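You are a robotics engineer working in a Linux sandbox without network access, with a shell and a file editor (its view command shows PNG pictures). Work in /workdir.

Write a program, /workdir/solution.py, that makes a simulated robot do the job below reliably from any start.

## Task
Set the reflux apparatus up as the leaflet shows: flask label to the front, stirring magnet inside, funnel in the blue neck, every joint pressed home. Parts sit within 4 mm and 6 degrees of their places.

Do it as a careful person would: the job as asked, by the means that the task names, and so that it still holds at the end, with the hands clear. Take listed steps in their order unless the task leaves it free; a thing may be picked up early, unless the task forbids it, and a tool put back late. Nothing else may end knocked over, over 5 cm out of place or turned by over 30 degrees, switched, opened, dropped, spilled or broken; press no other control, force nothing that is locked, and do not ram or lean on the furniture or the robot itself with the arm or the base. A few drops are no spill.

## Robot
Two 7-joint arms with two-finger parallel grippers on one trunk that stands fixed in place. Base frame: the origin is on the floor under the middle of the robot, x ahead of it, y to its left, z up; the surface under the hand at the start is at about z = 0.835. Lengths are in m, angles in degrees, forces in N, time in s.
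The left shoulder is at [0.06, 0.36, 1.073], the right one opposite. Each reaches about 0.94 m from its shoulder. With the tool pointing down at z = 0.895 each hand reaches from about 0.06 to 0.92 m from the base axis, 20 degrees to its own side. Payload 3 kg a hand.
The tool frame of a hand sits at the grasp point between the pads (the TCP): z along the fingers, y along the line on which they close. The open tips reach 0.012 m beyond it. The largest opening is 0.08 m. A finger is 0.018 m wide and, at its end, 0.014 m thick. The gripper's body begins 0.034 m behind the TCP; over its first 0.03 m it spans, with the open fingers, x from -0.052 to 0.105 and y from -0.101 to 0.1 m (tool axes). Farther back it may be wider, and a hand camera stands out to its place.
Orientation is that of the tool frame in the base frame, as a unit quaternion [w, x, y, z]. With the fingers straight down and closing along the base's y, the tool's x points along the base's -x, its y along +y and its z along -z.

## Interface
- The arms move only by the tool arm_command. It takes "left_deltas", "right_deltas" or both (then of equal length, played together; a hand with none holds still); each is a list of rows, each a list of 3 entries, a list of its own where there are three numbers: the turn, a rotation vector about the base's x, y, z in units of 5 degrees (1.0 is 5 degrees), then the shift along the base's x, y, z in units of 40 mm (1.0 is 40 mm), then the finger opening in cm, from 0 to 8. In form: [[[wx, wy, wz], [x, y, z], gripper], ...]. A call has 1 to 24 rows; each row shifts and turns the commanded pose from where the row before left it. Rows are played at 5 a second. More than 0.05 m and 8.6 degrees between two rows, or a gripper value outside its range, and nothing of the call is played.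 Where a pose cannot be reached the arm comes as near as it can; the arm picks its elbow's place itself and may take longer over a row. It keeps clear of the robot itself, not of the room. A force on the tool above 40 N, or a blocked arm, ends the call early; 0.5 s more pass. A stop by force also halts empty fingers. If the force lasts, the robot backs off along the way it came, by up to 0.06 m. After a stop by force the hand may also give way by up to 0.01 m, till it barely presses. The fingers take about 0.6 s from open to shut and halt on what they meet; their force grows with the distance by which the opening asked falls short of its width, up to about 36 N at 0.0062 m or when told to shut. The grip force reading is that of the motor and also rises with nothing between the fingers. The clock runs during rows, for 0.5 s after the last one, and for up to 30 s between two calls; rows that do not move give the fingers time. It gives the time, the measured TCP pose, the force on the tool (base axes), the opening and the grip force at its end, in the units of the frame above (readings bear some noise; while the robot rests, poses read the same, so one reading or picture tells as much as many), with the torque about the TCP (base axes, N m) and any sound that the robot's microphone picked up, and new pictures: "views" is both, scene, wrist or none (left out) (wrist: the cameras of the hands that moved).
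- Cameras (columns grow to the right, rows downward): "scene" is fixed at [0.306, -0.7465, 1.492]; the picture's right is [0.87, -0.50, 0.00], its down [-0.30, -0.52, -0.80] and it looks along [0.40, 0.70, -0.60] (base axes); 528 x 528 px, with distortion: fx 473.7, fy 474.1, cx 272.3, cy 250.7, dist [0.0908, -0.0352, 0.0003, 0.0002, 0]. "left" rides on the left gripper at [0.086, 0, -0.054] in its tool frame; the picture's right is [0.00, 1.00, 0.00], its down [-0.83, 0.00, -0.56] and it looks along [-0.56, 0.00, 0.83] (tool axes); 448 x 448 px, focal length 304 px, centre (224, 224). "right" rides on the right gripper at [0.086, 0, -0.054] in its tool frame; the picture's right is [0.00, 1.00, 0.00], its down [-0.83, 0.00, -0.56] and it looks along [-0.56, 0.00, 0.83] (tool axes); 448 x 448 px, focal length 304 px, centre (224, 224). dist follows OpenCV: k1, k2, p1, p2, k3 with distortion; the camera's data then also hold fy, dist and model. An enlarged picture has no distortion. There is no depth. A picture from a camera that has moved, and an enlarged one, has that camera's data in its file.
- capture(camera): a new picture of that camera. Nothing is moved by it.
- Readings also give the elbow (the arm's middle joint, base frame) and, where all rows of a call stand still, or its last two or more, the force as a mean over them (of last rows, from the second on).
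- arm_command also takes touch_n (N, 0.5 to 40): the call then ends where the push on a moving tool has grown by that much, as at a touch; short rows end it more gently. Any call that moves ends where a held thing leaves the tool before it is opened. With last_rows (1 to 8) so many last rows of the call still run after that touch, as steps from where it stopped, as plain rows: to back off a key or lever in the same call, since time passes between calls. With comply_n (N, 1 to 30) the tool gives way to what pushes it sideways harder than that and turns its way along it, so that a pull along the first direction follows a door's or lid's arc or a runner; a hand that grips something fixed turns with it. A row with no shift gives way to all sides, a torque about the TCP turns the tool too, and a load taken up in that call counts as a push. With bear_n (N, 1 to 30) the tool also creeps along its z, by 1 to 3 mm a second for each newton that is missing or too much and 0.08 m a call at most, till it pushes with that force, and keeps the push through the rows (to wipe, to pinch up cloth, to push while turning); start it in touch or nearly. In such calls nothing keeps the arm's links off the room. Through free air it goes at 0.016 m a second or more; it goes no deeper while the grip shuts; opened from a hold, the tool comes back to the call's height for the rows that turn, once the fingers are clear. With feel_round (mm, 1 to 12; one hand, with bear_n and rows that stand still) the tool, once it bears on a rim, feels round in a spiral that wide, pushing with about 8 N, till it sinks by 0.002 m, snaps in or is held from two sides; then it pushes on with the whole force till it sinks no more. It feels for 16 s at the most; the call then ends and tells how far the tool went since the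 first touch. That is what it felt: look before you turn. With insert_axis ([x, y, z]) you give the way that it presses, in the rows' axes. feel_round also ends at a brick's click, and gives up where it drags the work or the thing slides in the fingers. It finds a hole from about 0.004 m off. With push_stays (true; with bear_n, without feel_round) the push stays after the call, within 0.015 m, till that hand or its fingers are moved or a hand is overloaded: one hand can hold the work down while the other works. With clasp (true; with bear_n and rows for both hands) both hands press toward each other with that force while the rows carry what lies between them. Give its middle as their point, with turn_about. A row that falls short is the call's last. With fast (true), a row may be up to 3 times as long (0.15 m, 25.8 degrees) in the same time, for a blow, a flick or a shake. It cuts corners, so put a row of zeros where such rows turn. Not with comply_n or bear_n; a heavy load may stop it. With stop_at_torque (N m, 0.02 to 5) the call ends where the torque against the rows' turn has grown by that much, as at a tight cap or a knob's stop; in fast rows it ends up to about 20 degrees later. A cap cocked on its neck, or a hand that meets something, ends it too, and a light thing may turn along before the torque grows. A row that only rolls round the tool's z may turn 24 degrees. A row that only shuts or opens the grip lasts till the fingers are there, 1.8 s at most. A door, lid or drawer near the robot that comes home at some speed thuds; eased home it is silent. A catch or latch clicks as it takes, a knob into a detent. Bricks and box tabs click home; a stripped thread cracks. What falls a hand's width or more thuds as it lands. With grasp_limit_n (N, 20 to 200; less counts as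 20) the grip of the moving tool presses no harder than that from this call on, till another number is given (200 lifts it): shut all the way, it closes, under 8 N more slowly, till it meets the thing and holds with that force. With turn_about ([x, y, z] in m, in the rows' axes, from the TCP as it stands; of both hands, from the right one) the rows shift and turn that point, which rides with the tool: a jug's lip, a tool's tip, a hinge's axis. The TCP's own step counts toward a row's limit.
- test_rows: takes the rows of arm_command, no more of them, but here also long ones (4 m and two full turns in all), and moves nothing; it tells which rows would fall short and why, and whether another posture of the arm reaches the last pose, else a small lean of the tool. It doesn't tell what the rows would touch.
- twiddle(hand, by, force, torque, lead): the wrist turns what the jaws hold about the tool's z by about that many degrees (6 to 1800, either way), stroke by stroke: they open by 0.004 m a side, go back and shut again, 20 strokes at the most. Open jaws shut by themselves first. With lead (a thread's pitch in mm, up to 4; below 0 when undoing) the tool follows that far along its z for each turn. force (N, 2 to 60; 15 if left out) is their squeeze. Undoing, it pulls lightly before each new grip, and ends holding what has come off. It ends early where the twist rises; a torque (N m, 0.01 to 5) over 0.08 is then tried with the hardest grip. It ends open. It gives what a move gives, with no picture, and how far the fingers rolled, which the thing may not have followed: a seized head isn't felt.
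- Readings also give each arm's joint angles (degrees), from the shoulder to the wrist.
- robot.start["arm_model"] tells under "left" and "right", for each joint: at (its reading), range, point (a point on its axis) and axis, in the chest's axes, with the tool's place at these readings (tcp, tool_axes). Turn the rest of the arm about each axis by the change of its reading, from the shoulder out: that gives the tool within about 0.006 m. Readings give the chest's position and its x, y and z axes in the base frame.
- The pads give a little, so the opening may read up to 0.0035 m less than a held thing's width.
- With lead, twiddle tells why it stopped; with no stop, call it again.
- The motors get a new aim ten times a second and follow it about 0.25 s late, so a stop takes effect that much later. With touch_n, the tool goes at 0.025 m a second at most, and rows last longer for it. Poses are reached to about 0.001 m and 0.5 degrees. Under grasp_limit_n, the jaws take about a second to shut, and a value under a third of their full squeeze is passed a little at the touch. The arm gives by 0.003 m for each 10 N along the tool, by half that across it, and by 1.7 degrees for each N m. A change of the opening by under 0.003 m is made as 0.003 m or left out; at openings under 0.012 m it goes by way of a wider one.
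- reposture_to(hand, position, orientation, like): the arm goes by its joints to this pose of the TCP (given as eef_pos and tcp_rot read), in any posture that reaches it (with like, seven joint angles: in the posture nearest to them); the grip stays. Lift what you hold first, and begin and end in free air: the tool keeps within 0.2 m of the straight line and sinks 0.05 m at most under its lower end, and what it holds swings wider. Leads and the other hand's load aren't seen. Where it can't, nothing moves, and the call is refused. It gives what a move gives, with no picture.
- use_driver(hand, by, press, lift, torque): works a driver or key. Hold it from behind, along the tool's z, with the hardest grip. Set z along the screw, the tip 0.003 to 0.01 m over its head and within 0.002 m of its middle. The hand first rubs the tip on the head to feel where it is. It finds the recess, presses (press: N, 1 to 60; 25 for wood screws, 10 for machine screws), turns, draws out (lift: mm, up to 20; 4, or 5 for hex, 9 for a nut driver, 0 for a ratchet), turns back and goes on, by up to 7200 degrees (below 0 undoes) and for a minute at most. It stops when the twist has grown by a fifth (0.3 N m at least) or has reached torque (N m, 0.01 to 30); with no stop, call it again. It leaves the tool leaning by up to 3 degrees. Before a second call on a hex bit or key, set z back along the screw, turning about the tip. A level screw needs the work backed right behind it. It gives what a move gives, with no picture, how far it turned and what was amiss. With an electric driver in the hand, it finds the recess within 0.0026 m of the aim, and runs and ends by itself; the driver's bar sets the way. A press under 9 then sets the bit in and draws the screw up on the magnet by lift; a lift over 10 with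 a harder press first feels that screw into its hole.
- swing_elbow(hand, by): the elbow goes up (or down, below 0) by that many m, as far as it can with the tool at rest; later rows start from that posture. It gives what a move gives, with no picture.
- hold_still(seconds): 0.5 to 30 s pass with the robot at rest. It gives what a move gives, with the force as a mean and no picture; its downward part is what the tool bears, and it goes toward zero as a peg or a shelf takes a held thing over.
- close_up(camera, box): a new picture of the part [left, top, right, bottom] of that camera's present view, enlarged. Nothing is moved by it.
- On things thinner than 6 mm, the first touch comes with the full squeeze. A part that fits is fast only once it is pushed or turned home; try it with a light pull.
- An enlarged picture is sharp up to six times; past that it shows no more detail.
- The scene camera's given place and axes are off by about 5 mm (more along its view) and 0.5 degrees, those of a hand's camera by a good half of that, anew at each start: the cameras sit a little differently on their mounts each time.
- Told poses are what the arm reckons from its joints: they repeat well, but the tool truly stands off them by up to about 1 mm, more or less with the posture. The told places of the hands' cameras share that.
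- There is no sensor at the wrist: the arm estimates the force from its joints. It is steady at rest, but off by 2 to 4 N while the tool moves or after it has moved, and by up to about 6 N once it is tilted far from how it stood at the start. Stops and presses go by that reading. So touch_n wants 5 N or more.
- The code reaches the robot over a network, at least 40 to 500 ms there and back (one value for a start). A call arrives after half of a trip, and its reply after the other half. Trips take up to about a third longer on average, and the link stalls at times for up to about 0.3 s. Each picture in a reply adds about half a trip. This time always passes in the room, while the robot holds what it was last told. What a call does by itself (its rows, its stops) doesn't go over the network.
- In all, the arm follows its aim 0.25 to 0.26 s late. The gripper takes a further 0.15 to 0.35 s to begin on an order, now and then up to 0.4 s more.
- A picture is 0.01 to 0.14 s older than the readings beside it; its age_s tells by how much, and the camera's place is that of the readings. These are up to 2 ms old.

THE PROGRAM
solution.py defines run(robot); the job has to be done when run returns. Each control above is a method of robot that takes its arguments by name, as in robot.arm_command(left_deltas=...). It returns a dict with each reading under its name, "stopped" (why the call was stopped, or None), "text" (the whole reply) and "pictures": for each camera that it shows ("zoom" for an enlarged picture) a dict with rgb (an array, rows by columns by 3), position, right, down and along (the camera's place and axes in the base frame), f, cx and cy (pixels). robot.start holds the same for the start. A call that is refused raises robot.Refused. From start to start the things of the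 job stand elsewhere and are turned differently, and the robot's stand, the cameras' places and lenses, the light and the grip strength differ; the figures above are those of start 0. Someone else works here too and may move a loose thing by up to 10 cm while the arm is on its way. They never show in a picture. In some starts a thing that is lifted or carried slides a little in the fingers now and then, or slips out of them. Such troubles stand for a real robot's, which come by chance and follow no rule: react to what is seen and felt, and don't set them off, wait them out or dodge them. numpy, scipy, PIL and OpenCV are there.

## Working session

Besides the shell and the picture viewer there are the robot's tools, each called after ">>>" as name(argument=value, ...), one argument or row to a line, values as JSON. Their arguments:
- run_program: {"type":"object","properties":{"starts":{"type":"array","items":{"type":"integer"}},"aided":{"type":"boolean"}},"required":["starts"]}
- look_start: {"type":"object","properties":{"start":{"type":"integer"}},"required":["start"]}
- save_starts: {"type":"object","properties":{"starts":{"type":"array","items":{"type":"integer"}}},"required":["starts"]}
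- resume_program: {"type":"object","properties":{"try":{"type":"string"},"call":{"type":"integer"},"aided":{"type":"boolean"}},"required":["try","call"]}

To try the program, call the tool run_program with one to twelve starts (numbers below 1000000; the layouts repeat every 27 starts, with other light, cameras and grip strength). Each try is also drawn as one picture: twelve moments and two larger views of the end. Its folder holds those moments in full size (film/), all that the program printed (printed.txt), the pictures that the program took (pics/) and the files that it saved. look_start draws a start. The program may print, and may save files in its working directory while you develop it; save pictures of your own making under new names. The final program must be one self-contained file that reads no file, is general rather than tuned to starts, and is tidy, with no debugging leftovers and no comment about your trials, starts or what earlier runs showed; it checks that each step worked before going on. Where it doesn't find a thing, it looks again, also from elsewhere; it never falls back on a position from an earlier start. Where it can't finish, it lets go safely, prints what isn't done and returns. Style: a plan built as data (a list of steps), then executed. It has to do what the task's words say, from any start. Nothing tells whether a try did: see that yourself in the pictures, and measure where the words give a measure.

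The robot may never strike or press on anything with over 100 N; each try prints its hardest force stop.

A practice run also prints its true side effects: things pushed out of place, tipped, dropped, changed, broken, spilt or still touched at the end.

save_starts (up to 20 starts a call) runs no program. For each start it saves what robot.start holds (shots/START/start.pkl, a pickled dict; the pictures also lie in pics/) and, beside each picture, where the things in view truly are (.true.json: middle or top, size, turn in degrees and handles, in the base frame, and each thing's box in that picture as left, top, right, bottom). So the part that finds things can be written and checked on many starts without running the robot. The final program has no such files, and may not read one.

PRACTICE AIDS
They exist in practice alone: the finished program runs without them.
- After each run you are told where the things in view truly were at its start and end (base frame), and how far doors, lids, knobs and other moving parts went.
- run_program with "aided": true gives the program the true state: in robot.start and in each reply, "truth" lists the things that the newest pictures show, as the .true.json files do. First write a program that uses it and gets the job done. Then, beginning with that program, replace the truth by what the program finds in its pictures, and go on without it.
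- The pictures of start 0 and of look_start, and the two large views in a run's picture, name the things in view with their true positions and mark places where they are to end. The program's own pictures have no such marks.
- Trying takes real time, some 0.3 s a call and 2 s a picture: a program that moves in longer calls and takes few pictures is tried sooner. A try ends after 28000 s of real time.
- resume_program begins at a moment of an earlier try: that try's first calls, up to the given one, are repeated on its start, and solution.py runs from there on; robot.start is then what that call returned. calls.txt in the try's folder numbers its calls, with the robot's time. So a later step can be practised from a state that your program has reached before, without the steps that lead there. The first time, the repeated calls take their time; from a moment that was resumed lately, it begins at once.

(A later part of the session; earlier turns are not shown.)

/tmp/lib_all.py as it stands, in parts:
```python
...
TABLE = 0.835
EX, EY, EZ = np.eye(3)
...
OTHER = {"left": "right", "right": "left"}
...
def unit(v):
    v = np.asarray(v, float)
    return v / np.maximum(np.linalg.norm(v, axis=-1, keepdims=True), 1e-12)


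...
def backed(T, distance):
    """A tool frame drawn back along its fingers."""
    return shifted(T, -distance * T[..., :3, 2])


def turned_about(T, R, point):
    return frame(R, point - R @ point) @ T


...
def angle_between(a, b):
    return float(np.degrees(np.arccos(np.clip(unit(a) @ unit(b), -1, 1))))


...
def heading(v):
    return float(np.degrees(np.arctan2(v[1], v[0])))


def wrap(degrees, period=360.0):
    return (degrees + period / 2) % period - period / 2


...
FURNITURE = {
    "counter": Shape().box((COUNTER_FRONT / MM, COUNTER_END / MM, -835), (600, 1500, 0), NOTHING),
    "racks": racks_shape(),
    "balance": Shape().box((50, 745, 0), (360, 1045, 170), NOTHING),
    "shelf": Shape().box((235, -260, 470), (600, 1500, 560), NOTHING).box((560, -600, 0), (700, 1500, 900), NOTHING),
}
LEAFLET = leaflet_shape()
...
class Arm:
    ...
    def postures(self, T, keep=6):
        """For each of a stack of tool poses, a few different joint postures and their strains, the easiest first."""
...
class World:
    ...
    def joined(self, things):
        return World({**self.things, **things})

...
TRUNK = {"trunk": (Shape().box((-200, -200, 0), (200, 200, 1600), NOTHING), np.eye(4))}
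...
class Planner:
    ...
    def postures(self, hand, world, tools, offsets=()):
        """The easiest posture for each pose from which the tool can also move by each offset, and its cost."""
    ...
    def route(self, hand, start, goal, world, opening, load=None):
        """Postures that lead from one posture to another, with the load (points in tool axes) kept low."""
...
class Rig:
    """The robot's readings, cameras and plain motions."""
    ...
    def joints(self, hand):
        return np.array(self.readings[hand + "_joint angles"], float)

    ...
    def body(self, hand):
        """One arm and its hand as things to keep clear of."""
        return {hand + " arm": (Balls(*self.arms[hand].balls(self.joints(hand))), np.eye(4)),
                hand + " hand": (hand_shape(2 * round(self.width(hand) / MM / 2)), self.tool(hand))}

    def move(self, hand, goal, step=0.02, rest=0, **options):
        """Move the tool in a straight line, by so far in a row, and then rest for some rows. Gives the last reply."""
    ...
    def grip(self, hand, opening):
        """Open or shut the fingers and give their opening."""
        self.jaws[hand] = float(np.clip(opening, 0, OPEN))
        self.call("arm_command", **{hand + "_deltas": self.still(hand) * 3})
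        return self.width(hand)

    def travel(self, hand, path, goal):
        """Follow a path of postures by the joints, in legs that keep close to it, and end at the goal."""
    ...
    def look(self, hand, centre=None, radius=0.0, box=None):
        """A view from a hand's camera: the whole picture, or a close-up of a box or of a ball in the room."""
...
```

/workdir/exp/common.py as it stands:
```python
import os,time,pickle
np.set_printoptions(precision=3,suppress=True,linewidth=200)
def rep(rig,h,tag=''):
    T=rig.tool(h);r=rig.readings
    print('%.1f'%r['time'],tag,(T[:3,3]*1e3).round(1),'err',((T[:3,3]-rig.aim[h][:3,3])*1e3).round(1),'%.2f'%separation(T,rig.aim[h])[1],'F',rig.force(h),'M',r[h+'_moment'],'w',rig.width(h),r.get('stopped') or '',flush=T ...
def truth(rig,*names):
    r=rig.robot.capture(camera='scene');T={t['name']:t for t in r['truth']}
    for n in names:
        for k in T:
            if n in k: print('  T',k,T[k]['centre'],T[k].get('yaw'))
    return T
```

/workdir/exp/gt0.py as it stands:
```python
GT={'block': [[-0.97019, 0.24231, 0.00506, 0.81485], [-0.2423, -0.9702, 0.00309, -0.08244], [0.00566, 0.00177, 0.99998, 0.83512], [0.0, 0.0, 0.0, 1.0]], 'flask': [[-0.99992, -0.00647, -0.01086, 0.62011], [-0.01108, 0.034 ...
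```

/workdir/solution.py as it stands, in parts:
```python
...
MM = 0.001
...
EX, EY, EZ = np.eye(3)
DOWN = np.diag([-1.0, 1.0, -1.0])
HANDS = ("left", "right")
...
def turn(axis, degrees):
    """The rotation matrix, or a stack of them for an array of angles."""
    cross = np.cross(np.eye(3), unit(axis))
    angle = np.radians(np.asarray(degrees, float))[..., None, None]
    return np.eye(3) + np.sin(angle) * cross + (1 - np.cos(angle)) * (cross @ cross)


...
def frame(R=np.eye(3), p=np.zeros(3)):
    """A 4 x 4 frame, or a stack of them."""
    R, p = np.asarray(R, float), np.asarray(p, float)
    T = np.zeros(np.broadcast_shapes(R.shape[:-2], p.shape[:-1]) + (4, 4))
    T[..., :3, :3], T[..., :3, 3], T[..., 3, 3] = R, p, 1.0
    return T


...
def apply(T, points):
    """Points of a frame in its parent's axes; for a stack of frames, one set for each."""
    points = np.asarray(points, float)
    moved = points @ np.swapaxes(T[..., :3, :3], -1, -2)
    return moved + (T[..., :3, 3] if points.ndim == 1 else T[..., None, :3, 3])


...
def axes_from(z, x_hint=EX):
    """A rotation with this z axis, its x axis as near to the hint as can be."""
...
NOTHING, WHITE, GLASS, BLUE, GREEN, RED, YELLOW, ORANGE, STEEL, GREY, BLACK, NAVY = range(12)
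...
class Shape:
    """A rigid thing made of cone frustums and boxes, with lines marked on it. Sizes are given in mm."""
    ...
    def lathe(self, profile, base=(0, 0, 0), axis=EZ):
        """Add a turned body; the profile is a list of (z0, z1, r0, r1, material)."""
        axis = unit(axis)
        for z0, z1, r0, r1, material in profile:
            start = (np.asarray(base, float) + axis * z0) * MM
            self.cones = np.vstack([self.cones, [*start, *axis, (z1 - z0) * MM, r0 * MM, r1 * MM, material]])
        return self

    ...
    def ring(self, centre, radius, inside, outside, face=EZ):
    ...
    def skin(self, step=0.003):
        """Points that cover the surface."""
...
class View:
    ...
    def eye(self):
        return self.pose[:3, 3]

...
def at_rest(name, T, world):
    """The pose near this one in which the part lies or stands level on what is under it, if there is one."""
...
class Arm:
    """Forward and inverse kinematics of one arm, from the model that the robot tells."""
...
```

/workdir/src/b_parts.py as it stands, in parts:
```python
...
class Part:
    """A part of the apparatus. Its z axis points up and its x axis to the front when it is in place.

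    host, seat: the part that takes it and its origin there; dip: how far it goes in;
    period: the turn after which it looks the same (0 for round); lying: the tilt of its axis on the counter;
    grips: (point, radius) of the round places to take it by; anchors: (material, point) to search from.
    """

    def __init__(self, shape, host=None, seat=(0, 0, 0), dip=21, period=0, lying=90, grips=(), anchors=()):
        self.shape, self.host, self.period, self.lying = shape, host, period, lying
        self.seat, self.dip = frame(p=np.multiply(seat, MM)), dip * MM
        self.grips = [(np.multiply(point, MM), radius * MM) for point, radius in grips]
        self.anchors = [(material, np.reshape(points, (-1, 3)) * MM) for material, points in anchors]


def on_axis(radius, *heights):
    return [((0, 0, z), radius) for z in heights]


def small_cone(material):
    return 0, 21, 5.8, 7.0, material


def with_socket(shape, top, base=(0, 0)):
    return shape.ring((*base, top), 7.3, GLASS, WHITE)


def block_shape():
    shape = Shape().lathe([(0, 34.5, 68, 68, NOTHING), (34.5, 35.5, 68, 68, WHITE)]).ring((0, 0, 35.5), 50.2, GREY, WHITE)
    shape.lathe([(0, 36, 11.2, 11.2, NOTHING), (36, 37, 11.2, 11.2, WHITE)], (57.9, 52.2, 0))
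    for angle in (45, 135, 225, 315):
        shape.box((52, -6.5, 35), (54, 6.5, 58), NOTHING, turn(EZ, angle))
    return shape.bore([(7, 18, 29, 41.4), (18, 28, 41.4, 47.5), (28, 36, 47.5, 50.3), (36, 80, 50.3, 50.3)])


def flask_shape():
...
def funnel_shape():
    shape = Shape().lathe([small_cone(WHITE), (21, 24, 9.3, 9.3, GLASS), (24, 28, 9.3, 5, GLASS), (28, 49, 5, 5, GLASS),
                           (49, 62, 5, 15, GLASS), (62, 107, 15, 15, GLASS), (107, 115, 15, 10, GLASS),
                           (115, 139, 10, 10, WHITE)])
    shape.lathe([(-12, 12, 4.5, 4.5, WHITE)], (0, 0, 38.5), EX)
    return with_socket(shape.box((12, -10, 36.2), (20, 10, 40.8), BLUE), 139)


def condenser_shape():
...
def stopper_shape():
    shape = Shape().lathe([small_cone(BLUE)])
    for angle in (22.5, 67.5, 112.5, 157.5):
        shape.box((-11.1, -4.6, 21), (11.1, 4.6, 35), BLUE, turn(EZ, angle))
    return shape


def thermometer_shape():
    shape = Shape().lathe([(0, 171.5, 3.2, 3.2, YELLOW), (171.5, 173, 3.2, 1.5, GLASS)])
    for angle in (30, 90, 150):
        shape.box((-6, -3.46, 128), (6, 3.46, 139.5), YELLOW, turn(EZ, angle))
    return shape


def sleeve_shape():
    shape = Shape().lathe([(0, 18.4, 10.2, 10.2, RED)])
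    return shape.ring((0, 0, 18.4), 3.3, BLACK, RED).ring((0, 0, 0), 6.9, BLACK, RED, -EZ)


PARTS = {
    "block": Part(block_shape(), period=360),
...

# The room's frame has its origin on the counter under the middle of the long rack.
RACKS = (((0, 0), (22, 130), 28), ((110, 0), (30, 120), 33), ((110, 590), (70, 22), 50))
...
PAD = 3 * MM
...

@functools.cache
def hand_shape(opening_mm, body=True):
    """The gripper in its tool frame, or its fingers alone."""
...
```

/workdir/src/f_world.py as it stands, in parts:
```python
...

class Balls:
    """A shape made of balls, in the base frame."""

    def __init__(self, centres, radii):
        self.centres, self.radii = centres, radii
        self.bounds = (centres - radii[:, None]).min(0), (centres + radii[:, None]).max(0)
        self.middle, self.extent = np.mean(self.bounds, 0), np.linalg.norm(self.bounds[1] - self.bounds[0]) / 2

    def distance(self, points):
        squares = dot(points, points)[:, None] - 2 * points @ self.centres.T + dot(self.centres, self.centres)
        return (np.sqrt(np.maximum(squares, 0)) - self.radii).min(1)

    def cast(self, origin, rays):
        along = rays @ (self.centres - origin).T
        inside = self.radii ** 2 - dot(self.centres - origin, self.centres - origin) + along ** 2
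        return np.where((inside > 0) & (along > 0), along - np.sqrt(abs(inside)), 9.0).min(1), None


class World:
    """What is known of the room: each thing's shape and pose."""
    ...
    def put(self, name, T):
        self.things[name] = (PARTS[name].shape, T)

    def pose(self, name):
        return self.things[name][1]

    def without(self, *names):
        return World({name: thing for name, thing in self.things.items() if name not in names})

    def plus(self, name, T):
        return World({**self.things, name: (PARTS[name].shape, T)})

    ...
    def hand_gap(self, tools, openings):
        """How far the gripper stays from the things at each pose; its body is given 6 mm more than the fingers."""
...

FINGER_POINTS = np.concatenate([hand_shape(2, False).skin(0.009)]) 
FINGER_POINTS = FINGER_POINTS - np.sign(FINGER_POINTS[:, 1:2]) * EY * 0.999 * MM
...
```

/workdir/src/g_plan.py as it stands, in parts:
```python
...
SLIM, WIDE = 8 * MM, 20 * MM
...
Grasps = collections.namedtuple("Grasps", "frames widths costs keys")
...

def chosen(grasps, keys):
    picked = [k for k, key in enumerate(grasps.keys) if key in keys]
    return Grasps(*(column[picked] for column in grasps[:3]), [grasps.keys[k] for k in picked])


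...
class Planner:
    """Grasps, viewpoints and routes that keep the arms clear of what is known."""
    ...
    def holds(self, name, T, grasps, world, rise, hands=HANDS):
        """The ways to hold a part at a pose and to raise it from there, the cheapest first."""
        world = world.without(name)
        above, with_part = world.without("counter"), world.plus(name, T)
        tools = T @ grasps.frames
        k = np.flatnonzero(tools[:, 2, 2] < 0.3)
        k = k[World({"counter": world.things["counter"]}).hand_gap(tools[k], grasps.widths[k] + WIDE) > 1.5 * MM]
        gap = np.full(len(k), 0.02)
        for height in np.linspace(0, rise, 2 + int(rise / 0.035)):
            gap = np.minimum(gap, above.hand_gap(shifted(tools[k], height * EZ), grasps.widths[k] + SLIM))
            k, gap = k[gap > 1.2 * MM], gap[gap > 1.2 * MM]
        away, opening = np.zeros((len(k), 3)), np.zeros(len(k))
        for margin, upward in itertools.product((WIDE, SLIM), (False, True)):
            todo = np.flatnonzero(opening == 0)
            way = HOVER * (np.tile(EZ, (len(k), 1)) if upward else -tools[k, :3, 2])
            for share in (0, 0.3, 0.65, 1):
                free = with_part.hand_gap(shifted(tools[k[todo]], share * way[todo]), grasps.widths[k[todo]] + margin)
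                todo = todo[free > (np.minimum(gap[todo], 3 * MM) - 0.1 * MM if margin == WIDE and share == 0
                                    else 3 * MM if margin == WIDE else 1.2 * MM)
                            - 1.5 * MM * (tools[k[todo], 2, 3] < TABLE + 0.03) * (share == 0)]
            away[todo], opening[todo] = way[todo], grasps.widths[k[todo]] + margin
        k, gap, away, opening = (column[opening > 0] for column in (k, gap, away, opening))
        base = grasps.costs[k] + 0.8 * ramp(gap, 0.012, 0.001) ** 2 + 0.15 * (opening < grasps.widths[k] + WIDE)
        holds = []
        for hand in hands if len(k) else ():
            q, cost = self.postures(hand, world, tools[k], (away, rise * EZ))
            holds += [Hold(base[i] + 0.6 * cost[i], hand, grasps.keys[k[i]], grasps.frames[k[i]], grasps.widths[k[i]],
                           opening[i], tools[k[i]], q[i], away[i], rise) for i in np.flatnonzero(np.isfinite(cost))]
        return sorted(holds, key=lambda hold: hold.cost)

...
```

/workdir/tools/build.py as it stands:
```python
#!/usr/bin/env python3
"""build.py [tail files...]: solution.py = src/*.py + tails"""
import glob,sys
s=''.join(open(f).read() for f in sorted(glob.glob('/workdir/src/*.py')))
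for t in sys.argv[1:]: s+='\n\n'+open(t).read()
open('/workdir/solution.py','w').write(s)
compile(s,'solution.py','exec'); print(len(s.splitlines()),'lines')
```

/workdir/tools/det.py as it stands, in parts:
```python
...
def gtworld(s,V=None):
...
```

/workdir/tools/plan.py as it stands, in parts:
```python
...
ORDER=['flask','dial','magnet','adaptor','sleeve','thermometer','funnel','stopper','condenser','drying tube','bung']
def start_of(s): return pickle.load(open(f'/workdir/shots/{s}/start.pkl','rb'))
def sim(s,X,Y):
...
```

```bash
cd /workdir; head -70 runs/012_start0/printed.txt | cut -c1-230 | grep -v '^left_'
```

```text
/workdir/runs/012_start0 vm 2 True 1 2.3.5 4.12.0
bench 0.43993091583251953 0.43983979700000003
cost [0.002] [  4.324 -39.632 -10.414 135.538  -6.663  83.658  -3.   ]
path 17
3.6 travel [ 400.8  419.5 1199.4] err [ 0.8 -0.5 -0.6] 0.36 F [-0.2  0.6  0.9] M [-0.07, 0.01, -0.09] w 0.0799 
  q [-0.724  0.432  0.614 -0.138  0.463  0.042 -0.4  ] time: 3.6
5.3 still [ 400.1  419.9 1199.4] err [ 0.1 -0.1 -0.6] 0.36 F [ 0.1 -0.3  0.8] M [0.04, 0.05, -0.06] w 0.0799 
  q [-0.824  0.232  0.514 -0.038  0.463  0.142 -0.5  ]
cost [0.045] [ -34.474   -5.128   46.919  128.682   73.72    66.    -118.   ]
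path 39
10.9 travel [ 550.3 -100.1 1099.6] err [ 0.3 -0.1 -0.4] 0.12 F [ 0.9  1.8 -0.3] M [0.13, -0.14, 0.22] w 0.0799 
  q [ 4.174  0.328 -4.019  0.018 -0.32  -0.5    0.   ] time: 10.9
11.9 still [ 550.3 -100.3 1099.8] err [ 0.3 -0.3 -0.2] 0.12 F [0.6 1.2 0.1] M [0.14, -0.16, 0.18] w 0.0799 
  q [ 4.274  0.428 -4.019  0.018 -0.42  -0.5    0.2  ]
13.4  [ 549.8    0.1 1099.8] err [-0.2  0.1 -0.2] 0.12 F [ 0.5  0.3 -2. ] M [0.3, -0.32, 0.08] w 0.0799 
[ -22.4    2.7   49.1  123.3   74.4   51.6 -112.7]
15.0  [ 549.5  -99.8 1100.5] err [-0.5  0.2  0.5] 0.08 F [ 0.4  2.3 -0.6] M [0.07, 0.03, 0.15] w 0.0799 
[ -28.1   -4.8   40.8  128.8   73.3   65.4 -117.8]
cost [0.003] [ 10.568  44.678  14.827  71.29  -11.406  65.446 -78.   ]
path 34
21.9 travel [761.1 -96.2 948.5] err [ 0.6 -0.2  0.1] 0.20 F [ 0.2  0.7 -0.1] M [-0.09, 0.16, -0.07] w 0.0449 
  q [ 0.032  0.222 -0.027 -0.39   0.006  0.354  0.1  ] time: 21.9
22.8 still [760.3 -96.2 948.4] err [-0.2 -0.2 -0. ] 0.17 F [ 0.4  0.7 -0.4] M [-0.09, 0.17, -0.1] w 0.0449 
  q [ 0.032  0.022  0.073 -0.09   0.006  0.154  0.1  ]
24.4 down [760.5 -95.7 868.7] err [-0.   0.3  0.3] 0.17 F [1.  0.3 0.8] M [-0.02, 0.25, -0.1] w 0.0449 
  T heating block [0.813, -0.082, 0.864] -76.0
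26.2 shut [761.  -95.7 869.7] err [0.5 0.3 1.3] 0.49 F [ 1.6 -0.4  2.2] M [0.07, -0.1, -0.09] w 0.0224 
  T heating block [0.812, -0.083, 0.864] -76.0
27.3 drag [752.1 -84.5 870.6] err [ 1.6 -3.5  2.2] 1.23 F [ 1.4 -5.2  5.4] M [0.23, -0.08, -0.55] w 0.0221 
28.3 drag [742.7 -69.9 872. ] err [ 2.2 -3.9  3.6] 1.19 F [ 0.6 -7.5  7.6] M [0.27, -0.24, -0.45] w 0.0211 
29.2 drag [732.3 -53.5 873.1] err [ 1.8 -2.5  4.7] 0.97 F [ 3.8 -3.   7.4] M [0.11, -0.06, -0.37] w 0.0207 
30.2 drag [724.8 -41.4 874.5] err [ 4.3 -5.4  6.1] 1.23 F [ 1.8 -8.7 16.5] M [-0.24, -0.37, -0.49] w 0.0201 
want [ 0.775 -0.022  0.835] -75.97751398906613
  T heating block [0.778, -0.032, 0.864] -78.0
31.8 drag [724.2 -41.9 875.2] err [1.4 1.1 6.8] 1.55 F [ 2.4  2.4 11.5] M [0.23, -0.05, -0.64] w 0.0194 
33.2 drag [726.7 -47.7 876.4] err [0.8 1.9 7.9] 1.31 F [-1.   2.7 15.2] M [0.14, 0.24, -0.58] w 0.0187 
34.5 drag [730.7 -53.1 877.8] err [0.8 2.7 9.3] 1.04 F [-1.3  4.5 15.2] M [-0.01, 0.18, -0.6] w 0.018 
35.9 drag [735.  -58.2 878.6] err [ 0.3  3.2 10.2] 1.26 F [-1.9  4.8 15.2] M [0.11, 0.1, -0.79] w 0.0173 
want [ 0.775 -0.022  0.835] -45.97710890116542
  T heating block [0.778, -0.023, 0.864] -48.0
38.2 drag [729.2 -50.8 880.1] err [ 3.3 -1.2 11.6] 1.38 F [ 2.7 -4.9 18. ] M [0.09, -0.26, 0.29] w 0.0167 
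40.3 drag [724.  -37.5 881.3] err [ 3.5 -1.5 12.9] 1.41 F [ 2.4 -5.7 22.2] M [-0.08, -0.08, 0.46] w 0.016 
42.6 drag [722.4 -23.8 882. ] err [ 3.6 -2.4 13.6] 1.32 F [ 3.3 -9.  24. ] M [-0.03, -0.1, 0.27] w 0.0163 
44.8 drag [724.4  -9.2 881.9] err [ 3.4 -2.3 13.6] 1.46 F [-0.4 -7.8 23.6] M [-0.09, -0.16, 0.34] w 0.017 
want [ 0.775 -0.022  0.835] 254.02228945402524
  T heating block [0.778, -0.026, 0.864] -100.0
47.9 drag [723.4 -17.7 882.2] err [ 4.2  1.1 13.8] 1.93 F [ 1.6  2.6 22.3] M [0.03, 0.16, -0.73] w 0.0163 
50.9 drag [729.5 -27.9 881.7] err [ 3.6  1.7 13.2] 1.66 F [ 1.4  2.  21. ] M [0.18, 0.23, -0.75] w 0.0167 
53.9 drag [743.2 -35.  881.9] err [ 3.1  1.4 13.5] 1.37 F [-1.8  2.4 20.1] M [0.02, 0.2, -0.76] w 0.016 
56.9 drag [761.7 -35.9 881.8] err [ 2.1  0.5 13.4] 1.24 F [-5.2 -1.5 23.4] M [-0.02, 0.26, -0.61] w 0.0163 
want [0.775 0.018 0.835] -15.976900375132558
  T heating block [0.775, 0.02, 0.864] -20.0
60.1  [761.6 -36.8 883.5] err [ 2.  -0.4 15.1] 1.44 F [ 0.8  1.6 -0.8] M [-0.17, 0.34, -0.01] w 0.0452 
  T heating block [0.775, 0.02, 0.864] -20.0
drying tube [ 0.797 -0.36   0.847] [ 0.988  0.155 -0.   ]
cost [0.003] [-10.956  43.161  15.24   76.683 -11.781  61.698  87.   ]
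path 70
73.7 travel [ 797.3 -359.4  931. ] err [0.3 0.2 0.1] 0.24 F [ 1.1 -0.3 -0.6] M [0.01, 0.2, -0.12] w 0.0 
  q [ 0.556 -0.161 -0.84   0.217  0.681 -0.398 -0.2  ] time: 73.7
```

View /workdir/runs/012_start0/film.png

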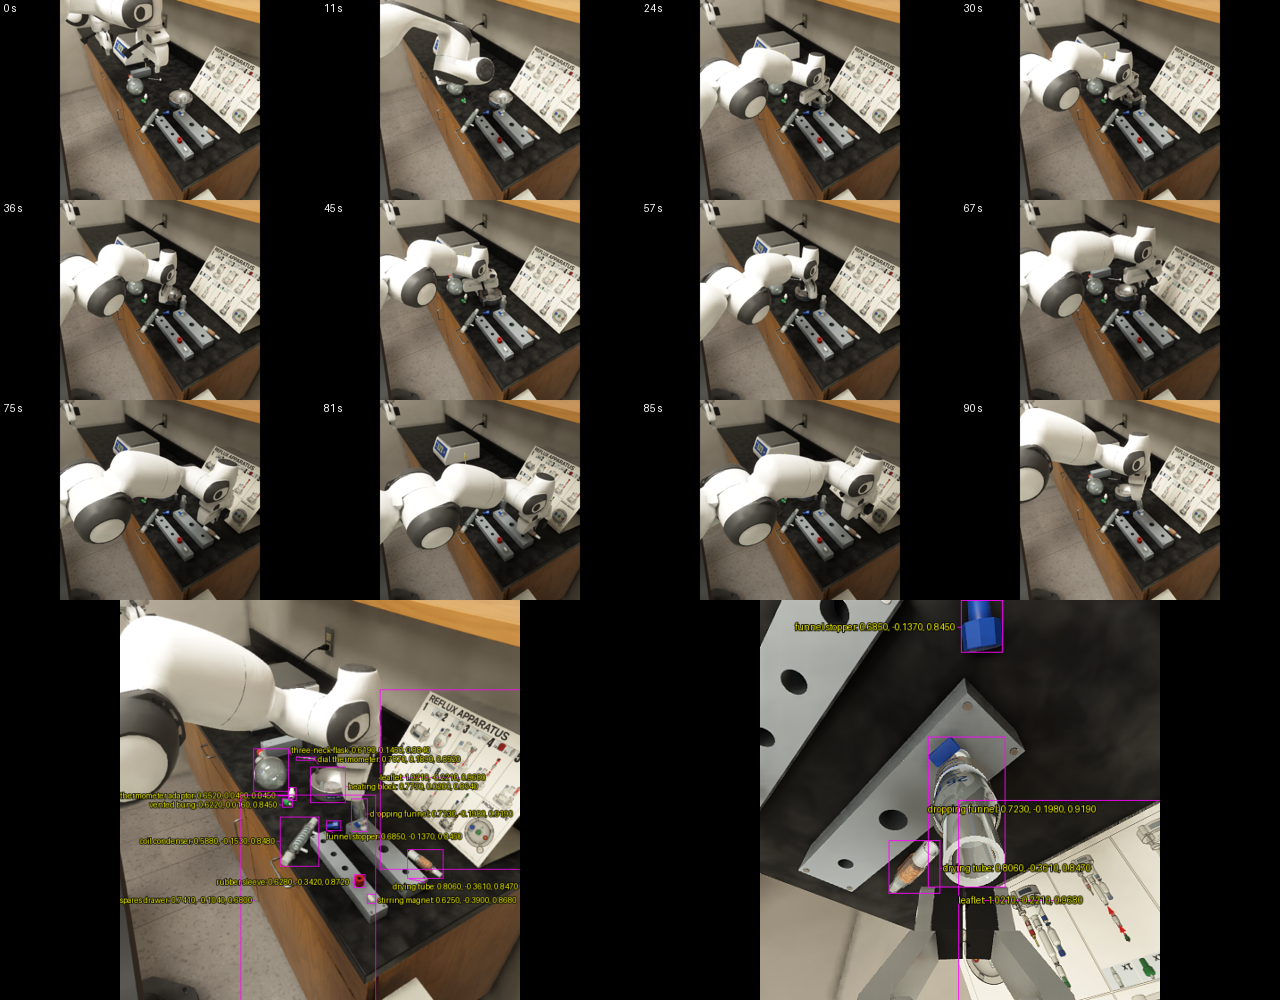

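```bash
cd /workdir
python3 - <<'E'
import re
p='/workdir/src/b_parts.py';s=open(p).read()
s=s.replace('''    grips: (point, radius) of the round places to take it by; anchors: (material, point) to search from.
    """

    def __init__(self, shape, host=None, seat=(0, 0, 0), dip=21, period=0, lying=90, grips=(), anchors=()):
        self.shape, self.host, self.period, self.lying = shape, host, period, lying
        self.seat, self.dip = frame(p=np.multiply(seat, MM)), dip * MM
        self.grips = [(np.multiply(point, MM), radius * MM) for point, radius in grips]
''','''    grips: (point, radius) of the round places to take it by; spare: more such places, good only for moving it;
    anchors: (material, points) to search from.
    """

    def __init__(self, shape, host=None, seat=(0, 0, 0), dip=21, period=0, lying=90, grips=(), spare=(), anchors=()):
        self.shape, self.host, self.period, self.lying = shape, host, period, lying
        self.seat, self.dip = frame(p=np.multiply(seat, MM)), dip * MM
        self.grips, self.spare = ([(np.multiply(point, MM), radius * MM) for point, radius in places]
                                  for places in (grips, spare))
''')
a=s.index('PARTS = {');b=s.index("# The room's frame")
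s=s[:a]+'''def drying_tube_shape():
    return with_socket(Shape().lathe([
        (0, 20.5, 5.8, 7, WHITE), (20.5, 23.5, 9.5, 9.5, GLASS), (23.5, 27, 9.5, 5, GLASS), (27, 33.5, 5, 12, GLASS),
        (33.5, 61, 11.8, 11.8, ORANGE), (61, 67, 12, 10, GLASS), (67, 91, 10.1, 10.1, WHITE)]), 91)


def bung_shape():
    return Shape().lathe([small_cone(GREEN), (21, 34, 10.5, 10.5, GREEN), (34, 35, 10.5, 9.5, GREEN), (35, 43, 3, 3, WHITE)])


def adaptor_shape():
    shape = Shape().lathe([small_cone(WHITE), (21, 39, 10.3, 10.3, WHITE), (39, 47, 6.6, 6.6, WHITE)])
    return shape.ring((0, 0, 47), 3.6, GLASS, WHITE)


def dial_shape():
    shape = Shape().lathe([(0, 3, 0.5, 2, STEEL), (3, 80, 2, 2, STEEL), (80, 83, 3, 16, STEEL), (83, 94, 16, 16, STEEL)])
    return shape.ring((0, 0, 94), 14.5, WHITE, STEEL)


def magnet_shape():
    return Shape().lathe([(-9.4, -7.2, 3, 5.2, WHITE), (-7.2, 7.2, 5.2, 5.2, WHITE), (7.2, 9.4, 5.2, 3, WHITE)])


def along(*heights):
    return np.outer(heights, EZ)


# In the order of the search: what is easiest to tell comes first.
PARTS = {
    "block": Part(block_shape(), period=360),
    "flask": Part(flask_shape(), "block", (0, 0, 8), 36, 360, 92,
                  grips=on_axis(15, 124, 130) + [((0, y, 112), 10) for y in (-38, 38)],
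                  anchors=[(RED, (0, 38, 113)), (BLUE, (0, -38, 113))]),
    "drying tube": Part(drying_tube_shape(), "condenser", (0, 0, 146),
                        grips=on_axis(12, 48) + on_axis(10, 81), spare=on_axis(6.4, 9), anchors=[(ORANGE, along(47))]),
    "thermometer": Part(thermometer_shape(), "sleeve", (0, 0, -109.6), 128, 60, 92,
                        grips=on_axis(3.2, 153, 161), spare=on_axis(3.2, 45, 75, 105),
                        anchors=[(YELLOW, along(*range(44, 170, 10)))]),
    "bung": Part(bung_shape(), "drying tube", (0, 0, 70), lying=77,
                 grips=on_axis(10.5, 28, 31.5, 35), spare=on_axis(6.4, 9), anchors=[(GREEN, along(26))]),
    "stopper": Part(stopper_shape(), "funnel", (0, 0, 118), period=45, lying=73,
                    grips=on_axis(11.6, 28, 31.5, 35), spare=on_axis(6.4, 9), anchors=[(BLUE, along(26))]),
    "sleeve": Part(sleeve_shape(), "adaptor", (0, 0, 39), 8, grips=on_axis(10.2, 10, 13.5), anchors=[(RED, along(9))]),
    "condenser": Part(condenser_shape(), "flask", (0, 0, 109), 26.5, 360,
                      grips=on_axis(14.9, 77, 92, 107) + on_axis(10, 157), spare=on_axis(11.1, 13),
                      anchors=[(GLASS, along(*range(10, 160, 12)))]),
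    "funnel": Part(funnel_shape(), "flask", (0, -38, 101.3), period=360,
                   grips=on_axis(15, 75, 95) + on_axis(10, 129), spare=on_axis(6.4, 9),
                   anchors=[(GLASS, along(*range(58, 135, 10))), (BLUE, (16, 0, 38.5))]),
    "adaptor": Part(adaptor_shape(), "flask", (0, 38, 101.3),
                    grips=on_axis(10.3, 31.5, 35), spare=on_axis(6.4, 9), anchors=[(WHITE, along(20, 29))]),
    "dial": Part(dial_shape(), "block", (57.9, 52.2, 7), 30, lying=92,
                 grips=on_axis(16, 88.5, 91), spare=on_axis(2, 30, 50, 68), anchors=[(STEEL, along(*range(16, 92, 8)))]),
    "magnet": Part(magnet_shape(), "flask", grips=on_axis(5, 0), anchors=[(WHITE, along(0))]),
}

'''+s[b:]
open(p,'w').write(s)

p='/workdir/src/f_world.py';s=open(p).read()
a=s.index('FINGER_POINTS = np.conc')
s=s[:a].rstrip()+'\n'
s=s.replace('''class Balls:''','''def hand_points():
    """Points on the fingers, as they stand when shut, and points on the rest of the gripper."""
    fingers, whole = hand_shape(2, False).skin(0.009), hand_shape(0).skin(0.014)
    return fingers - np.sign(fingers[:, 1:2]) * EY * 0.999 * MM, whole[whole[:, 2] < -33.5 * MM]


FINGER_POINTS, BODY_POINTS = hand_points()


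class Balls:''')
open(p,'w').write(s)

p='/workdir/src/g_plan.py';s=open(p).read()
a=s.index('@functools.cache\ndef grasps_of');b=s.index('def chosen(')
s=s[:a]+'''def round_grasps(name, grips, pitches):
    """For each grasp across a part's axis: the tool's turn, the point between the pads, the width and a cost."""
    for (point, radius), pitch, flip in itertools.product(grips, pitches, (0, 180)):
        lever = np.linalg.norm(point - PARTS[name].shape.middle) * (name != "thermometer")
        if pitch or not flip:
            yield (turn(EY, pitch) @ DOWN @ turn(EZ, flip), point, 2 * radius,
                   2.0 * lever + 0.3 * (np.hypot(*point[:2]) > 0) + 0.002 * pitch)


def end_grasps(name):
    """The same for the grasps from end to end of a short part."""
    low, high = np.array(PARTS[name].shape.bounds)[:, 2]
    for flip in (90, -90) if high - low < 0.06 else ():
        yield turn(EY, 90) @ DOWN @ turn(EZ, flip), (low + high) / 2 * EZ, high - low, 0.5


@functools.cache
def grasps_of(name, spare=False):
    """The tool frames, in a part's own axes, in which the pads hold it and nothing else of the hand touches it.

    The spare ones are for moving a part that is hard to get at; it cannot be put in its place with them.
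    """
    part, rows, rolls = PARTS[name], [], np.arange(0.0, 360, 15)
    if spare:
        kinds = [*round_grasps(name, part.grips, (120, 135)), *round_grasps(name, part.spare, range(45, 136, 15)),
                 *end_grasps(name)]
    else:
        kinds = round_grasps(name, part.grips, range(60, 121, 15) if name == "magnet" else range(0, 106, 15))
    for kind, ((R, point, width, cost), depth) in enumerate(itertools.product(kinds, (0, 3.5, 6.5))):
        if depth == 0 or width < 0.028 or name == "dial" or spare:
            rows += [(frame(r, point - r[:, 2] * (PAD + depth * MM)), width, cost + 0.04 * depth,
                      (spare, kind, roll if part.period == 360 else 0)) for r, roll in zip(turn(EZ, rolls) @ R, rolls)]
    frames, widths, costs, keys = zip(*rows)
    frames, widths, costs = np.array(frames), np.array(widths), np.array(costs)
    fits = np.flatnonzero(World().plus(name, np.eye(4)).hand_gap(frames, widths + 3 * MM) > 0.4 * MM)
    return Grasps(frames[fits], widths[fits], costs[fits], [keys[k] for k in fits])


def upright_roll(name, T):
    """A pose of a part that may be held at any roll, rolled so that its x axis points upward."""
    return T if PARTS[name].period == 360 else frame(axes_from(T[:3, 2], EZ), T[:3, 3])


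'''+s[b:]
open(p,'w').write(s)
E
cat > tools/picks.py <<'E'
__name__='x'
exec(open('/workdir/tools/plan.py').read())
for s in map(int,sys.argv[1:]):
    W,G=gtworld(s);st=start_of(s);P=Planner({h:Arm(st,h) for h in HANDS});out='%d'%s
    for n,T in G.items(): W.put(n,T)
    room=W.pose('racks')[:3,3];fixed=W.without(*PARTS);t0=time.time()
    for n in ORDER:
        T=W.pose(n);r=at_rest(n,T,W);T=upright_roll(n,T if r is None else r)
        res=''
        for tag,w,sp in (('',W,False),('spare',W,True),('alone',fixed,False),('alone+spare',fixed,True),('NONE',None,0)):
            if w is None: break
            h=P.holds(n,T,grasps_of(n,sp),w,.05)
            if h: break
        if tag: out+=' | %s %s %s ax%s'%(n,tag,((apply(T,PARTS[n].shape.middle)-room)*1e3).round(),T[:3,2].round(1))
    print(out,'%.0fs'%(time.time()-t0),flush=True)
E
export OMP_NUM_THREADS=1; cat tools/par.sh; tools/par.sh tools/picks.py
```

```text
#!/bin/bash
# par.sh script extra-args : run on starts 0-11 in two processes
export OMP_NUM_THREADS=1 OPENBLAS_NUM_THREADS=1
f=$1; shift
python3 -W ignore $f 0 1 2 3 4 5 "$@" > /tmp/a.txt 2>&1 &
python3 -W ignore $f 6 7 8 9 10 11 "$@" > /tmp/b.txt 2>&1; wait; cat /tmp/a.txt /tmp/b.txt
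0 | drying tube spare [172. -72.  12.] ax[-0.2  1.  -0. ] 20s
1 | dial NONE [280. 413.  18.] ax[ 0.7  0.7 -0. ] | stopper alone+spare [158. 147.  12.] ax[-0.9  0.3 -0. ] | condenser spare [200. -73.  13.] ax[-0.6 -0.8  0. ] 16s
2 | dial NONE [214. 686.  18.] ax[ 0.8 -0.6 -0. ] | adaptor alone [163.  60.  10.] ax[ 0.8 -0.5 -0. ] | drying tube NONE [-40.  69.  12.] ax[-0.1  1.   0. ] | bung NONE [182.   0.  10.] ax[-0.4 -0.9  0.2] 13s
3 | dial NONE [150. 551.  18.] ax[ 1.   0.3 -0. ] | adaptor spare [194. -76.  10.] ax[0.1 1.  0. ] | stopper NONE [42. 12. 11.] ax[-0.5  0.8  0.3] | drying tube alone [177.  88.  12.] ax[0.4 0.9 0. ] 8s
4 | dial NONE [195. 664.  18.] ax[-0.9 -0.4 -0. ] | adaptor NONE [161.  77.  10.] ax[-0.4 -0.9 -0. ] | drying tube NONE [40. 40. 12.] ax[-0.  1.  0.] 11s
5 | dial spare [ 87. 364.  18.] ax[ 0.9 -0.5 -0. ] | drying tube spare [-19. 267.  12.] ax[0.5 0.8 0. ] 11s
6 | dial spare [222. 406.  18.] ax[ 0.7  0.8 -0. ] | adaptor spare [165.  57.  10.] ax[-0.9 -0.4  0. ] | drying tube spare [142. 153.  12.] ax[-0.9  0.5 -0. ] 19s
7 | stopper NONE [157.  65.  11.] ax[0.4 0.9 0.3] | condenser NONE [233.  99.  14.] ax[ 0. -1.  0.] 12s
8 | adaptor NONE [160. -51.  10.] ax[-0.4 -0.9  0. ] | funnel spare [113. 153.  14.] ax[-0.9 -0.5  0. ] | condenser spare [-62. -36.  14.] ax[ 0.1 -1.   0. ] 9s
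9 | stopper NONE [ 35. -53.  11.] ax[ 0.5 -0.8  0.3] | drying tube NONE [157. -49.  12.] ax[0. 1. 0.] 9s
10 | dial alone+spare [227. 590.  18.] ax[-0.3  1.  -0. ] | adaptor spare [-41. -95.  10.] ax[0.6 0.8 0. ] | stopper spare [-56. 113.  11.] ax[ 0.6 -0.8  0.3] 9s
11 | stopper alone+spare [51. 65. 12.] ax[ 0.9  0.3 -0. ] | bung spare [201. -19.  10.] ax[-1.  -0.   0.2] 12s
```

```bash
cd /workdir; cat > exp/e2.py <<'E'
def run(robot):
    rig=Rig(robot);P=Planner(rig.arms);W=World()
    for n,sh in FURNITURE.items(): W.things[n]=(sh,np.array(GT['racks']))
    W.things['leaflet']=(LEAFLET,np.array(GT['leaflet']))
    for n in PARTS: W.put(n,np.array(GT[n]))
    def go(h,T,opening=0.08):
        w=W.joined(rig.body(OTHER[h])).joined(TRUNK)
        q,c=P.postures(h,w.without('trunk'),T[None])
        path=P.route(h,rig.joints(h),q[0],w,opening)
        rig.travel(h,path,T);rig.move(h,T)
    go('left',frame(DOWN,[0.4,0.42,1.2]))
    h='right'
    def drag(name,z,r,closing,opening,moves,press=3,sink=0):
        T=W.pose(name);mid=apply(T,[0,0,z*MM]);top=mid+EZ*(np.sqrt(r*r-(opening/2)**2)-sink)*MM
        az=heading(T[:3,2])+closing
        tools=[frame(turn(EZ,a)@DOWN,top+EZ*0.012) for a in (wrap(az),wrap(az+180))]
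        tools=[t for t in tools if W.without(name).hand_gap(t[None],opening*MM)[0]>0.001 and -100<heading(-t[:3,0])<170]
        print('==',name,mid,len(tools))
        if not tools: return
        tool=tools[0]
        rig.grip(h,opening*MM);go(h,backed(tool,0.16),0.03);truth(rig,name[:5] if name!='dial' else 'dial')
        rig.move(h,backed(tool,0.004),rest=1);rep(rig,h)
        rig.move(h,backed(tool,-press*MM),step=0.002,rest=1);rep(rig,h,'press')
        a=unit(T[:3,2]*[1,1,0]);s=np.cross(EZ,a)
        for da,ds,yaw in moves:
            d=(a*da+s*ds)*MM;A=rig.aim[h]
            rig.move(h,frame(turn(EZ,yaw)@A[:3,:3],A[:3,3]+d),step=0.006);rep(rig,h,'slide %s %d'%((d*1e3).round(),yaw));truth(rig,name[:5] if name!='dial' else 'dial')
        rig.move(h,backed(rig.aim[h],0.16));truth(rig,name[:5] if name!='dial' else 'dial')
    drag('drying tube',47,11.8,90,0,[(-20,0,0),(20,0,0),(0,0,-12)])
    drag('bung',28,10.5,90,0,[(20,0,0),(20,0,0)])
    drag('adaptor',30,10.3,0,11,[(20,0,0),(0,20,0),(0,0,25)])
    drag('stopper',28,11.6,90,0,[(-20,0,0),(0,-8,0)])
    drag('condenser',92,14.9,90,0,[(15,0,0),(15,0,0),(0,8,0)])
    go(h,frame(DOWN,[0.4,-0.42,1.2]));h='left'
    T=W.pose('dial');mid=apply(T,[0,0,0.06]);tool=frame(turn(EZ,heading(T[:3,2])+35)@DOWN,mid+EZ*0.006)
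    rig.grip(h,0.03);go(h,backed(tool,0.14));rig.move(h,tool,rest=1);rep(rig,h);rig.grip(h,0);rep(rig,h,'shut');truth(rig,'dial')
    rig.move(h,backed(tool,0.04));rep(rig,h);truth(rig,'dial');rig.look(h);rig.move(h,tool);rig.grip(h,0.03);rig.move(h,backed(tool,0.1));truth(rig,'dial')
E
python3 tools/build.py exp/common.py exp/gt0.py exp/e2.py
```

```text
1780 lines
```

>>> run_program(
  starts=[0],
  aided=true,
)

```text
start 0: the program ran to its end; ended at 63 s after 55 calls; force stops 0; side effects: none; picture: runs/013_start0/film.png
truly, at the start (base frame, m): heating block middle [0.813, -0.082, 0.864], turned -76.0 degrees; stirring magnet middle [0.625, -0.39, 0.868], turned -90.0 degrees; dial thermometer middle [0.787, 0.189, 0.852], turned 51.0 degrees; three-neck flask middle [0.619, 0.145, 0.884], turned 91.0 degrees; thermometer adaptor middle [0.652, 0.049, 0.845], turned 61.0 degrees; rubber sleeve middle [0.628, -0.342, 0.872], turned -89.0 degrees; stem thermometer middle [0.776, 0.301, 0.925], turned -90.0 degrees; dropping funnel middle [0.733, -0.21, 0.917], turned -90.0 degrees; funnel stopper middle [0.685, -0.137, 0.845], turned 171.0 degrees; coil condenser middle [0.588, -0.153, 0.848], turned -55.0 degrees; drying tube middle [0.797, -0.362, 0.847], turned -81.0 degrees; vented bung middle [0.622, 0.016, 0.845], turned 96.0 degrees
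truly, at the end (base frame, m): heating block middle [0.813, -0.082, 0.864], turned -76.0 degrees; stirring magnet middle [0.625, -0.39, 0.868], turned -90.0 degrees; dial thermometer middle [0.784, 0.185, 0.852], turned 88.0 degrees; rubber sleeve middle [0.628, -0.342, 0.872], turned -89.0 degrees; stem thermometer middle [0.776, 0.301, 0.925], turned -90.0 degrees; dropping funnel middle [0.733, -0.21, 0.917], turned -90.0 degrees; funnel stopper middle [0.685, -0.137, 0.845], turned 171.0 degrees; coil condenser middle [0.606, -0.134, 0.851], turned 122.0 degrees; drying tube middle [0.797, -0.359, 0.847], turned -2.0 degrees; spares drawer middle [0.741, -0.104, 0.68], slid to 0.0 (shut 0.0, open 0.35); bench balance middle [0.83, 0.605, 0.918], turned -90.0 degrees
truly, parts that move: spares drawer slides from 0 (shut) to 350 (open) mm: 0 at the start, 0 to 0 on the way, 0 at the end; bench balance tare key slides from 0 (shut) to 2 (open) mm: -0 at the start, -0 to -0 on the way, -0 at the end; weighing drawer slides from 0 (shut) to 350 (open) mm: 0 at the start, 0 to 0 on the way, 0 at the end
== drying tube [ 0.797 -0.361  0.847] 1
  T drying tube [0.797, -0.362, 0.847] -81.0
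12.0  [ 797.4 -360.5  874.6] err [ 0.3  0.1 -0.1] 0.16 F [-0.2  1.  -0.3] M [-0.05, 0.05, -0.06] w 0.0 
13.6 press [ 797.5 -360.6  871.4] err [ 0.4 -0.   3.7] 0.26 F [0.5 2.4 5.8] M [-0.08, 0.11, -0.02] w 0.0 
14.9 slide [  3. -20.   0.] 0 [ 800.8 -379.5  870.9] err [0.6 0.8 3.2] 0.12 F [-1.7  4.8  6.7] M [-0.24, 0.19, -0.1] w 0.0 
  T drying tube [0.8, -0.376, 0.847] 9.0
16.4 slide [-3. 20.  0.] 0 [ 797.9 -362.7  871.1] err [ 0.8 -2.1  3.4] 0.28 F [-0.5 -3.3  7.5] M [0.22, -0.13, -0.09] w 0.0 
  T drying tube [0.797, -0.36, 0.847] 9.0
19.3 slide [-0.  0.  0.] -12 [ 798.1 -361.6  871.1] err [ 1.  -1.   3.4] 0.47 F [ 0.3 -0.8  7.9] M [-0.02, 0.12, -0.08] w 0.0 
  T drying tube [0.797, -0.359, 0.847] -2.0
  T drying tube [0.797, -0.359, 0.847] -2.0
== bung [0.622 0.01  0.847] 0
== adaptor [0.649 0.043 0.845] 0
== stopper [ 0.693 -0.144  0.849] 0
== condenser [ 0.59  -0.141  0.85 ] 2
  T coil condenser [0.588, -0.153, 0.848] -55.0
31.0  [ 590.3 -141.1  880.6] err [ 0.1 -0.  -0.1] 0.27 F [1.1 2.3 1.5] M [-0.23, 0.27, 0.01] w 0.0 
32.5 press [ 590.5 -141.   876.8] err [0.3 0.1 3.1] 0.19 F [-1.5  0.5  8.6] M [-0.19, 0.23, 0.07] w 0.0 
33.7 slide [12.  9.  0.] 0 [ 602.4 -132.8  876.8] err [ 0.  -0.5  3.1] 0.27 F [-3.1 -1.7  7.1] M [-0.09, 0.03, -0.12] w 0.0 
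  T coil condenser [0.599, -0.146, 0.848] -55.0
35.0 slide [12.  9.  0.] 0 [ 614.5 -123.7  877. ] err [-0.1 -0.1  3.3] 0.34 F [-2.8 -3.8  8.1] M [0.05, 0.13, -0.19] w 0.0 
  T coil condenser [0.609, -0.138, 0.848] -58.0
36.0 slide [-5.  7.  0.] 0 [ 610.7 -116.9  877.2] err [0.7 0.2 3.5] 0.34 F [-2.   0.6  8. ] M [-0.11, 0.18, -0.25] w 0.0 
  T coil condenser [0.606, -0.134, 0.851] 122.0
  T coil condenser [0.606, -0.134, 0.851] 122.0
55.0  [797.4 180.4 857.6] err [ 0.2 -0.1 -0.4] 0.11 F [ 0.   0.9 -0.6] M [-0.1, 0.01, -0.16] w 0.0303 
56.7 shut [797.4 180.4 857.7] err [ 0.2 -0.1 -0.3] 0.16 F [-0.1  1.2 -0.6] M [-0.12, -0.01, -0.15] w 0.0031 
  T dial thermometer [0.784, 0.181, 0.852] 87.0
58.0  [796.8 180.4 897.6] err [-0.4 -0.1 -0.4] 0.11 F [ 0.9  0.4 -2. ] M [0.02, 0.06, -0.09] w 0.0031 
  T dial thermometer [0.783, 0.181, 0.892] 87.0
  T dial thermometer [0.784, 0.185, 0.852] 88.0
```

```bash
cd /workdir
python3 - <<'E'
p='/workdir/src/g_plan.py';s=open(p).read()
a=s.index('def round_grasps');b=s.index('def upright_roll')
s=s[:a]+'''def round_grasps(name, grips, pitches):
    """For each grasp across a part's axis: the tool's turn, the point between the pads, the width and a cost.

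    A thin stem may also be pinched askew; it turns as the pads close.
    """
    for (point, radius), pitch, flip, skew in itertools.product(grips, pitches, (0, 180), (0, 20, -20, 40, -40)):
        lever = np.linalg.norm(point - PARTS[name].shape.middle) * (name != "thermometer")
        if (pitch or not flip) and (skew == 0 or radius < 3 * MM):
            yield (turn(EX, skew) @ turn(EY, pitch) @ DOWN @ turn(EZ, flip), point,
                   2 * radius + 28 * MM * np.tan(np.radians(abs(skew))),
                   2.0 * lever + 0.3 * (np.hypot(*point[:2]) > 0) + 0.002 * pitch + 0.01 * abs(skew))


@functools.cache
def grasps_of(name, spare=False):
    """The tool frames, in a part's own axes, in which the pads hold it and nothing else of the hand touches it.

    The spare ones are for moving a part that is hard to get at; it cannot be put in its place with them.
    """
    part, rows, rolls = PARTS[name], [], np.arange(0.0, 360, 15)
    if spare:
        kinds = [*round_grasps(name, part.grips, (120, 135)), *round_grasps(name, part.spare, range(50, 131, 20))]
    else:
        kinds = round_grasps(name, part.grips, range(60, 121, 15) if name == "magnet" else range(0, 106, 15))
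    for kind, ((R, point, width, cost), depth) in enumerate(itertools.product(kinds, (0, 3.5, 6.5))):
        if depth == 0 or (depth < 6 or not spare) and (width < 0.028 or name == "dial"):
            rows += [(frame(r, point - r[:, 2] * (PAD + depth * MM)), width, cost + 0.04 * depth,
                      (spare, kind, roll if part.period == 360 else 0)) for r, roll in zip(turn(EZ, rolls) @ R, rolls)]
    frames, widths, costs, keys = zip(*rows)
    return Grasps(np.array(frames), np.array(widths), np.array(costs), keys)


def squeezed(grasp):
    """The grasp that comes about when the closing pads have turned the part's axis into their plane."""
    closing = grasp[:3, 1]
    level = unit(closing * (1, 1, 0))
    R = turn(np.cross(closing, level) + 1e-12, angle_between(closing, level))
    return turned_about(grasp, R, apply(grasp, 1.5 * PAD * EZ))


'''+s[b:]
s=s.replace('''        k = k[World({"counter": world.things["counter"]}).hand_gap(tools[k], grasps.widths[k] + WIDE) > 1.5 * MM]
''','''        k = k[tools[k, 2, 3] > TABLE]
        k = k[World({"counter": world.things["counter"]}).hand_gap(tools[k], grasps.widths[k] + WIDE) > 1.5 * MM]
''')
open(p,'w').write(s)
E
grep -n "def holds" -A32 src/g_plan.py | head -5; cat > /tmp/prof.py <<'E'
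__name__='x'
exec(open('/workdir/tools/plan.py').read())
print(len(FINGER_POINTS),len(BODY_POINTS))
for n in ORDER: print(n,len(grasps_of(n).frames),len(grasps_of(n,True).frames),end='; ')
import cProfile,pstats
cProfile.run('sim(5,0.05,0.28)','/tmp/p');pstats.Stats('/tmp/p').sort_stats('cumtime').print_stats(14)
E
OMP_NUM_THREADS=1 python3 -W ignore /tmp/prof.py | cut -c1-900 | grep -v '^$'
```

```text
104:    def holds(self, name, T, grasps, world, rise, hands=HANDS):
105-        """The ways to hold a part at a pose and to raise it from there, the cheapest first."""
106-        world = world.without(name)
107-        above, with_part = world.without("counter"), world.plus(name, T)
108-        tools = T @ grasps.frames
310 1157
flask 2880 576; dial 2160 7584; magnet 720 192; adaptor 2160 864; sleeve 2160 384; thermometer 2160 1824; funnel 1800 864; stopper 3240 1056; condenser 2160 960; drying tube 2160 864; bung 3240 1056; 5 (0.67 -0.01) | flas  RELAY 1.9 7s | dial NOPICK 3s | magn r0/1.1>r0/0.6 0s | adap r44/0.4>r45/0.5 3s | slee r0/0.3>r0/0.3 6s | ther l14/0.0>l14/0.0 10s | funn l47/0.1>l59/0.2 2s | stop NOPICK 5s | cond r14/0.2>r14/0.2 5s | dryi NOPICK 3s | bung l12/1.0>l90/0.7 4s
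Fri Dec 25 23:57:21 2026    /tmp/p
         4375057 function calls (4374329 primitive calls) in 47.778 seconds
   Ordered by: cumulative time
   List reduced from 239 to 14 due to restriction <14>
   ncalls  tottime  percall  cumtime  percall filename:lineno(function)
        1    0.000    0.000   47.788   47.788 {built-in method builtins.exec}
        1    0.002    0.002   47.788   47.788 <string>:1(<module>)
        1    0.011    0.011   47.787   47.787 <string>:5(sim)
       53    0.145    0.003   47.334    0.893 /tmp/lib_all.py:1448(holds)
     1062    1.179    0.001   40.321    0.038 /tmp/lib_all.py:1338(hand_gap)
     2360   13.208    0.006   33.908    0.014 /tmp/lib_all.py:1316(clearance)
4953/4227    5.123    0.001   10.865    0.003 /tmp/lib_all.py:200(distance)
    31633    7.905    0.000    8.011    0.000 /tmp/lib_all.py:57(apply)
       78    0.029    0.000    6.795    0.087 /tmp/lib_all.py:1434(postures)
    25331    3.841    0.000    3.841    0.000 {method 'reduce' of 'numpy.ufunc' objects}
        1    0.003    0.003    3.252    3.252 /tmp/lib_all.py:1511(relay)
   110352    3.086    0.000    3.086    0.000 {built-in method builtins.abs}
      156    0.051    0.000    3.068    0.020 /tmp/lib_all.py:1249(follow)
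     1265    2.652    0.002    2.652    0.002 {built-in method numpy.ascontiguousarray}
```

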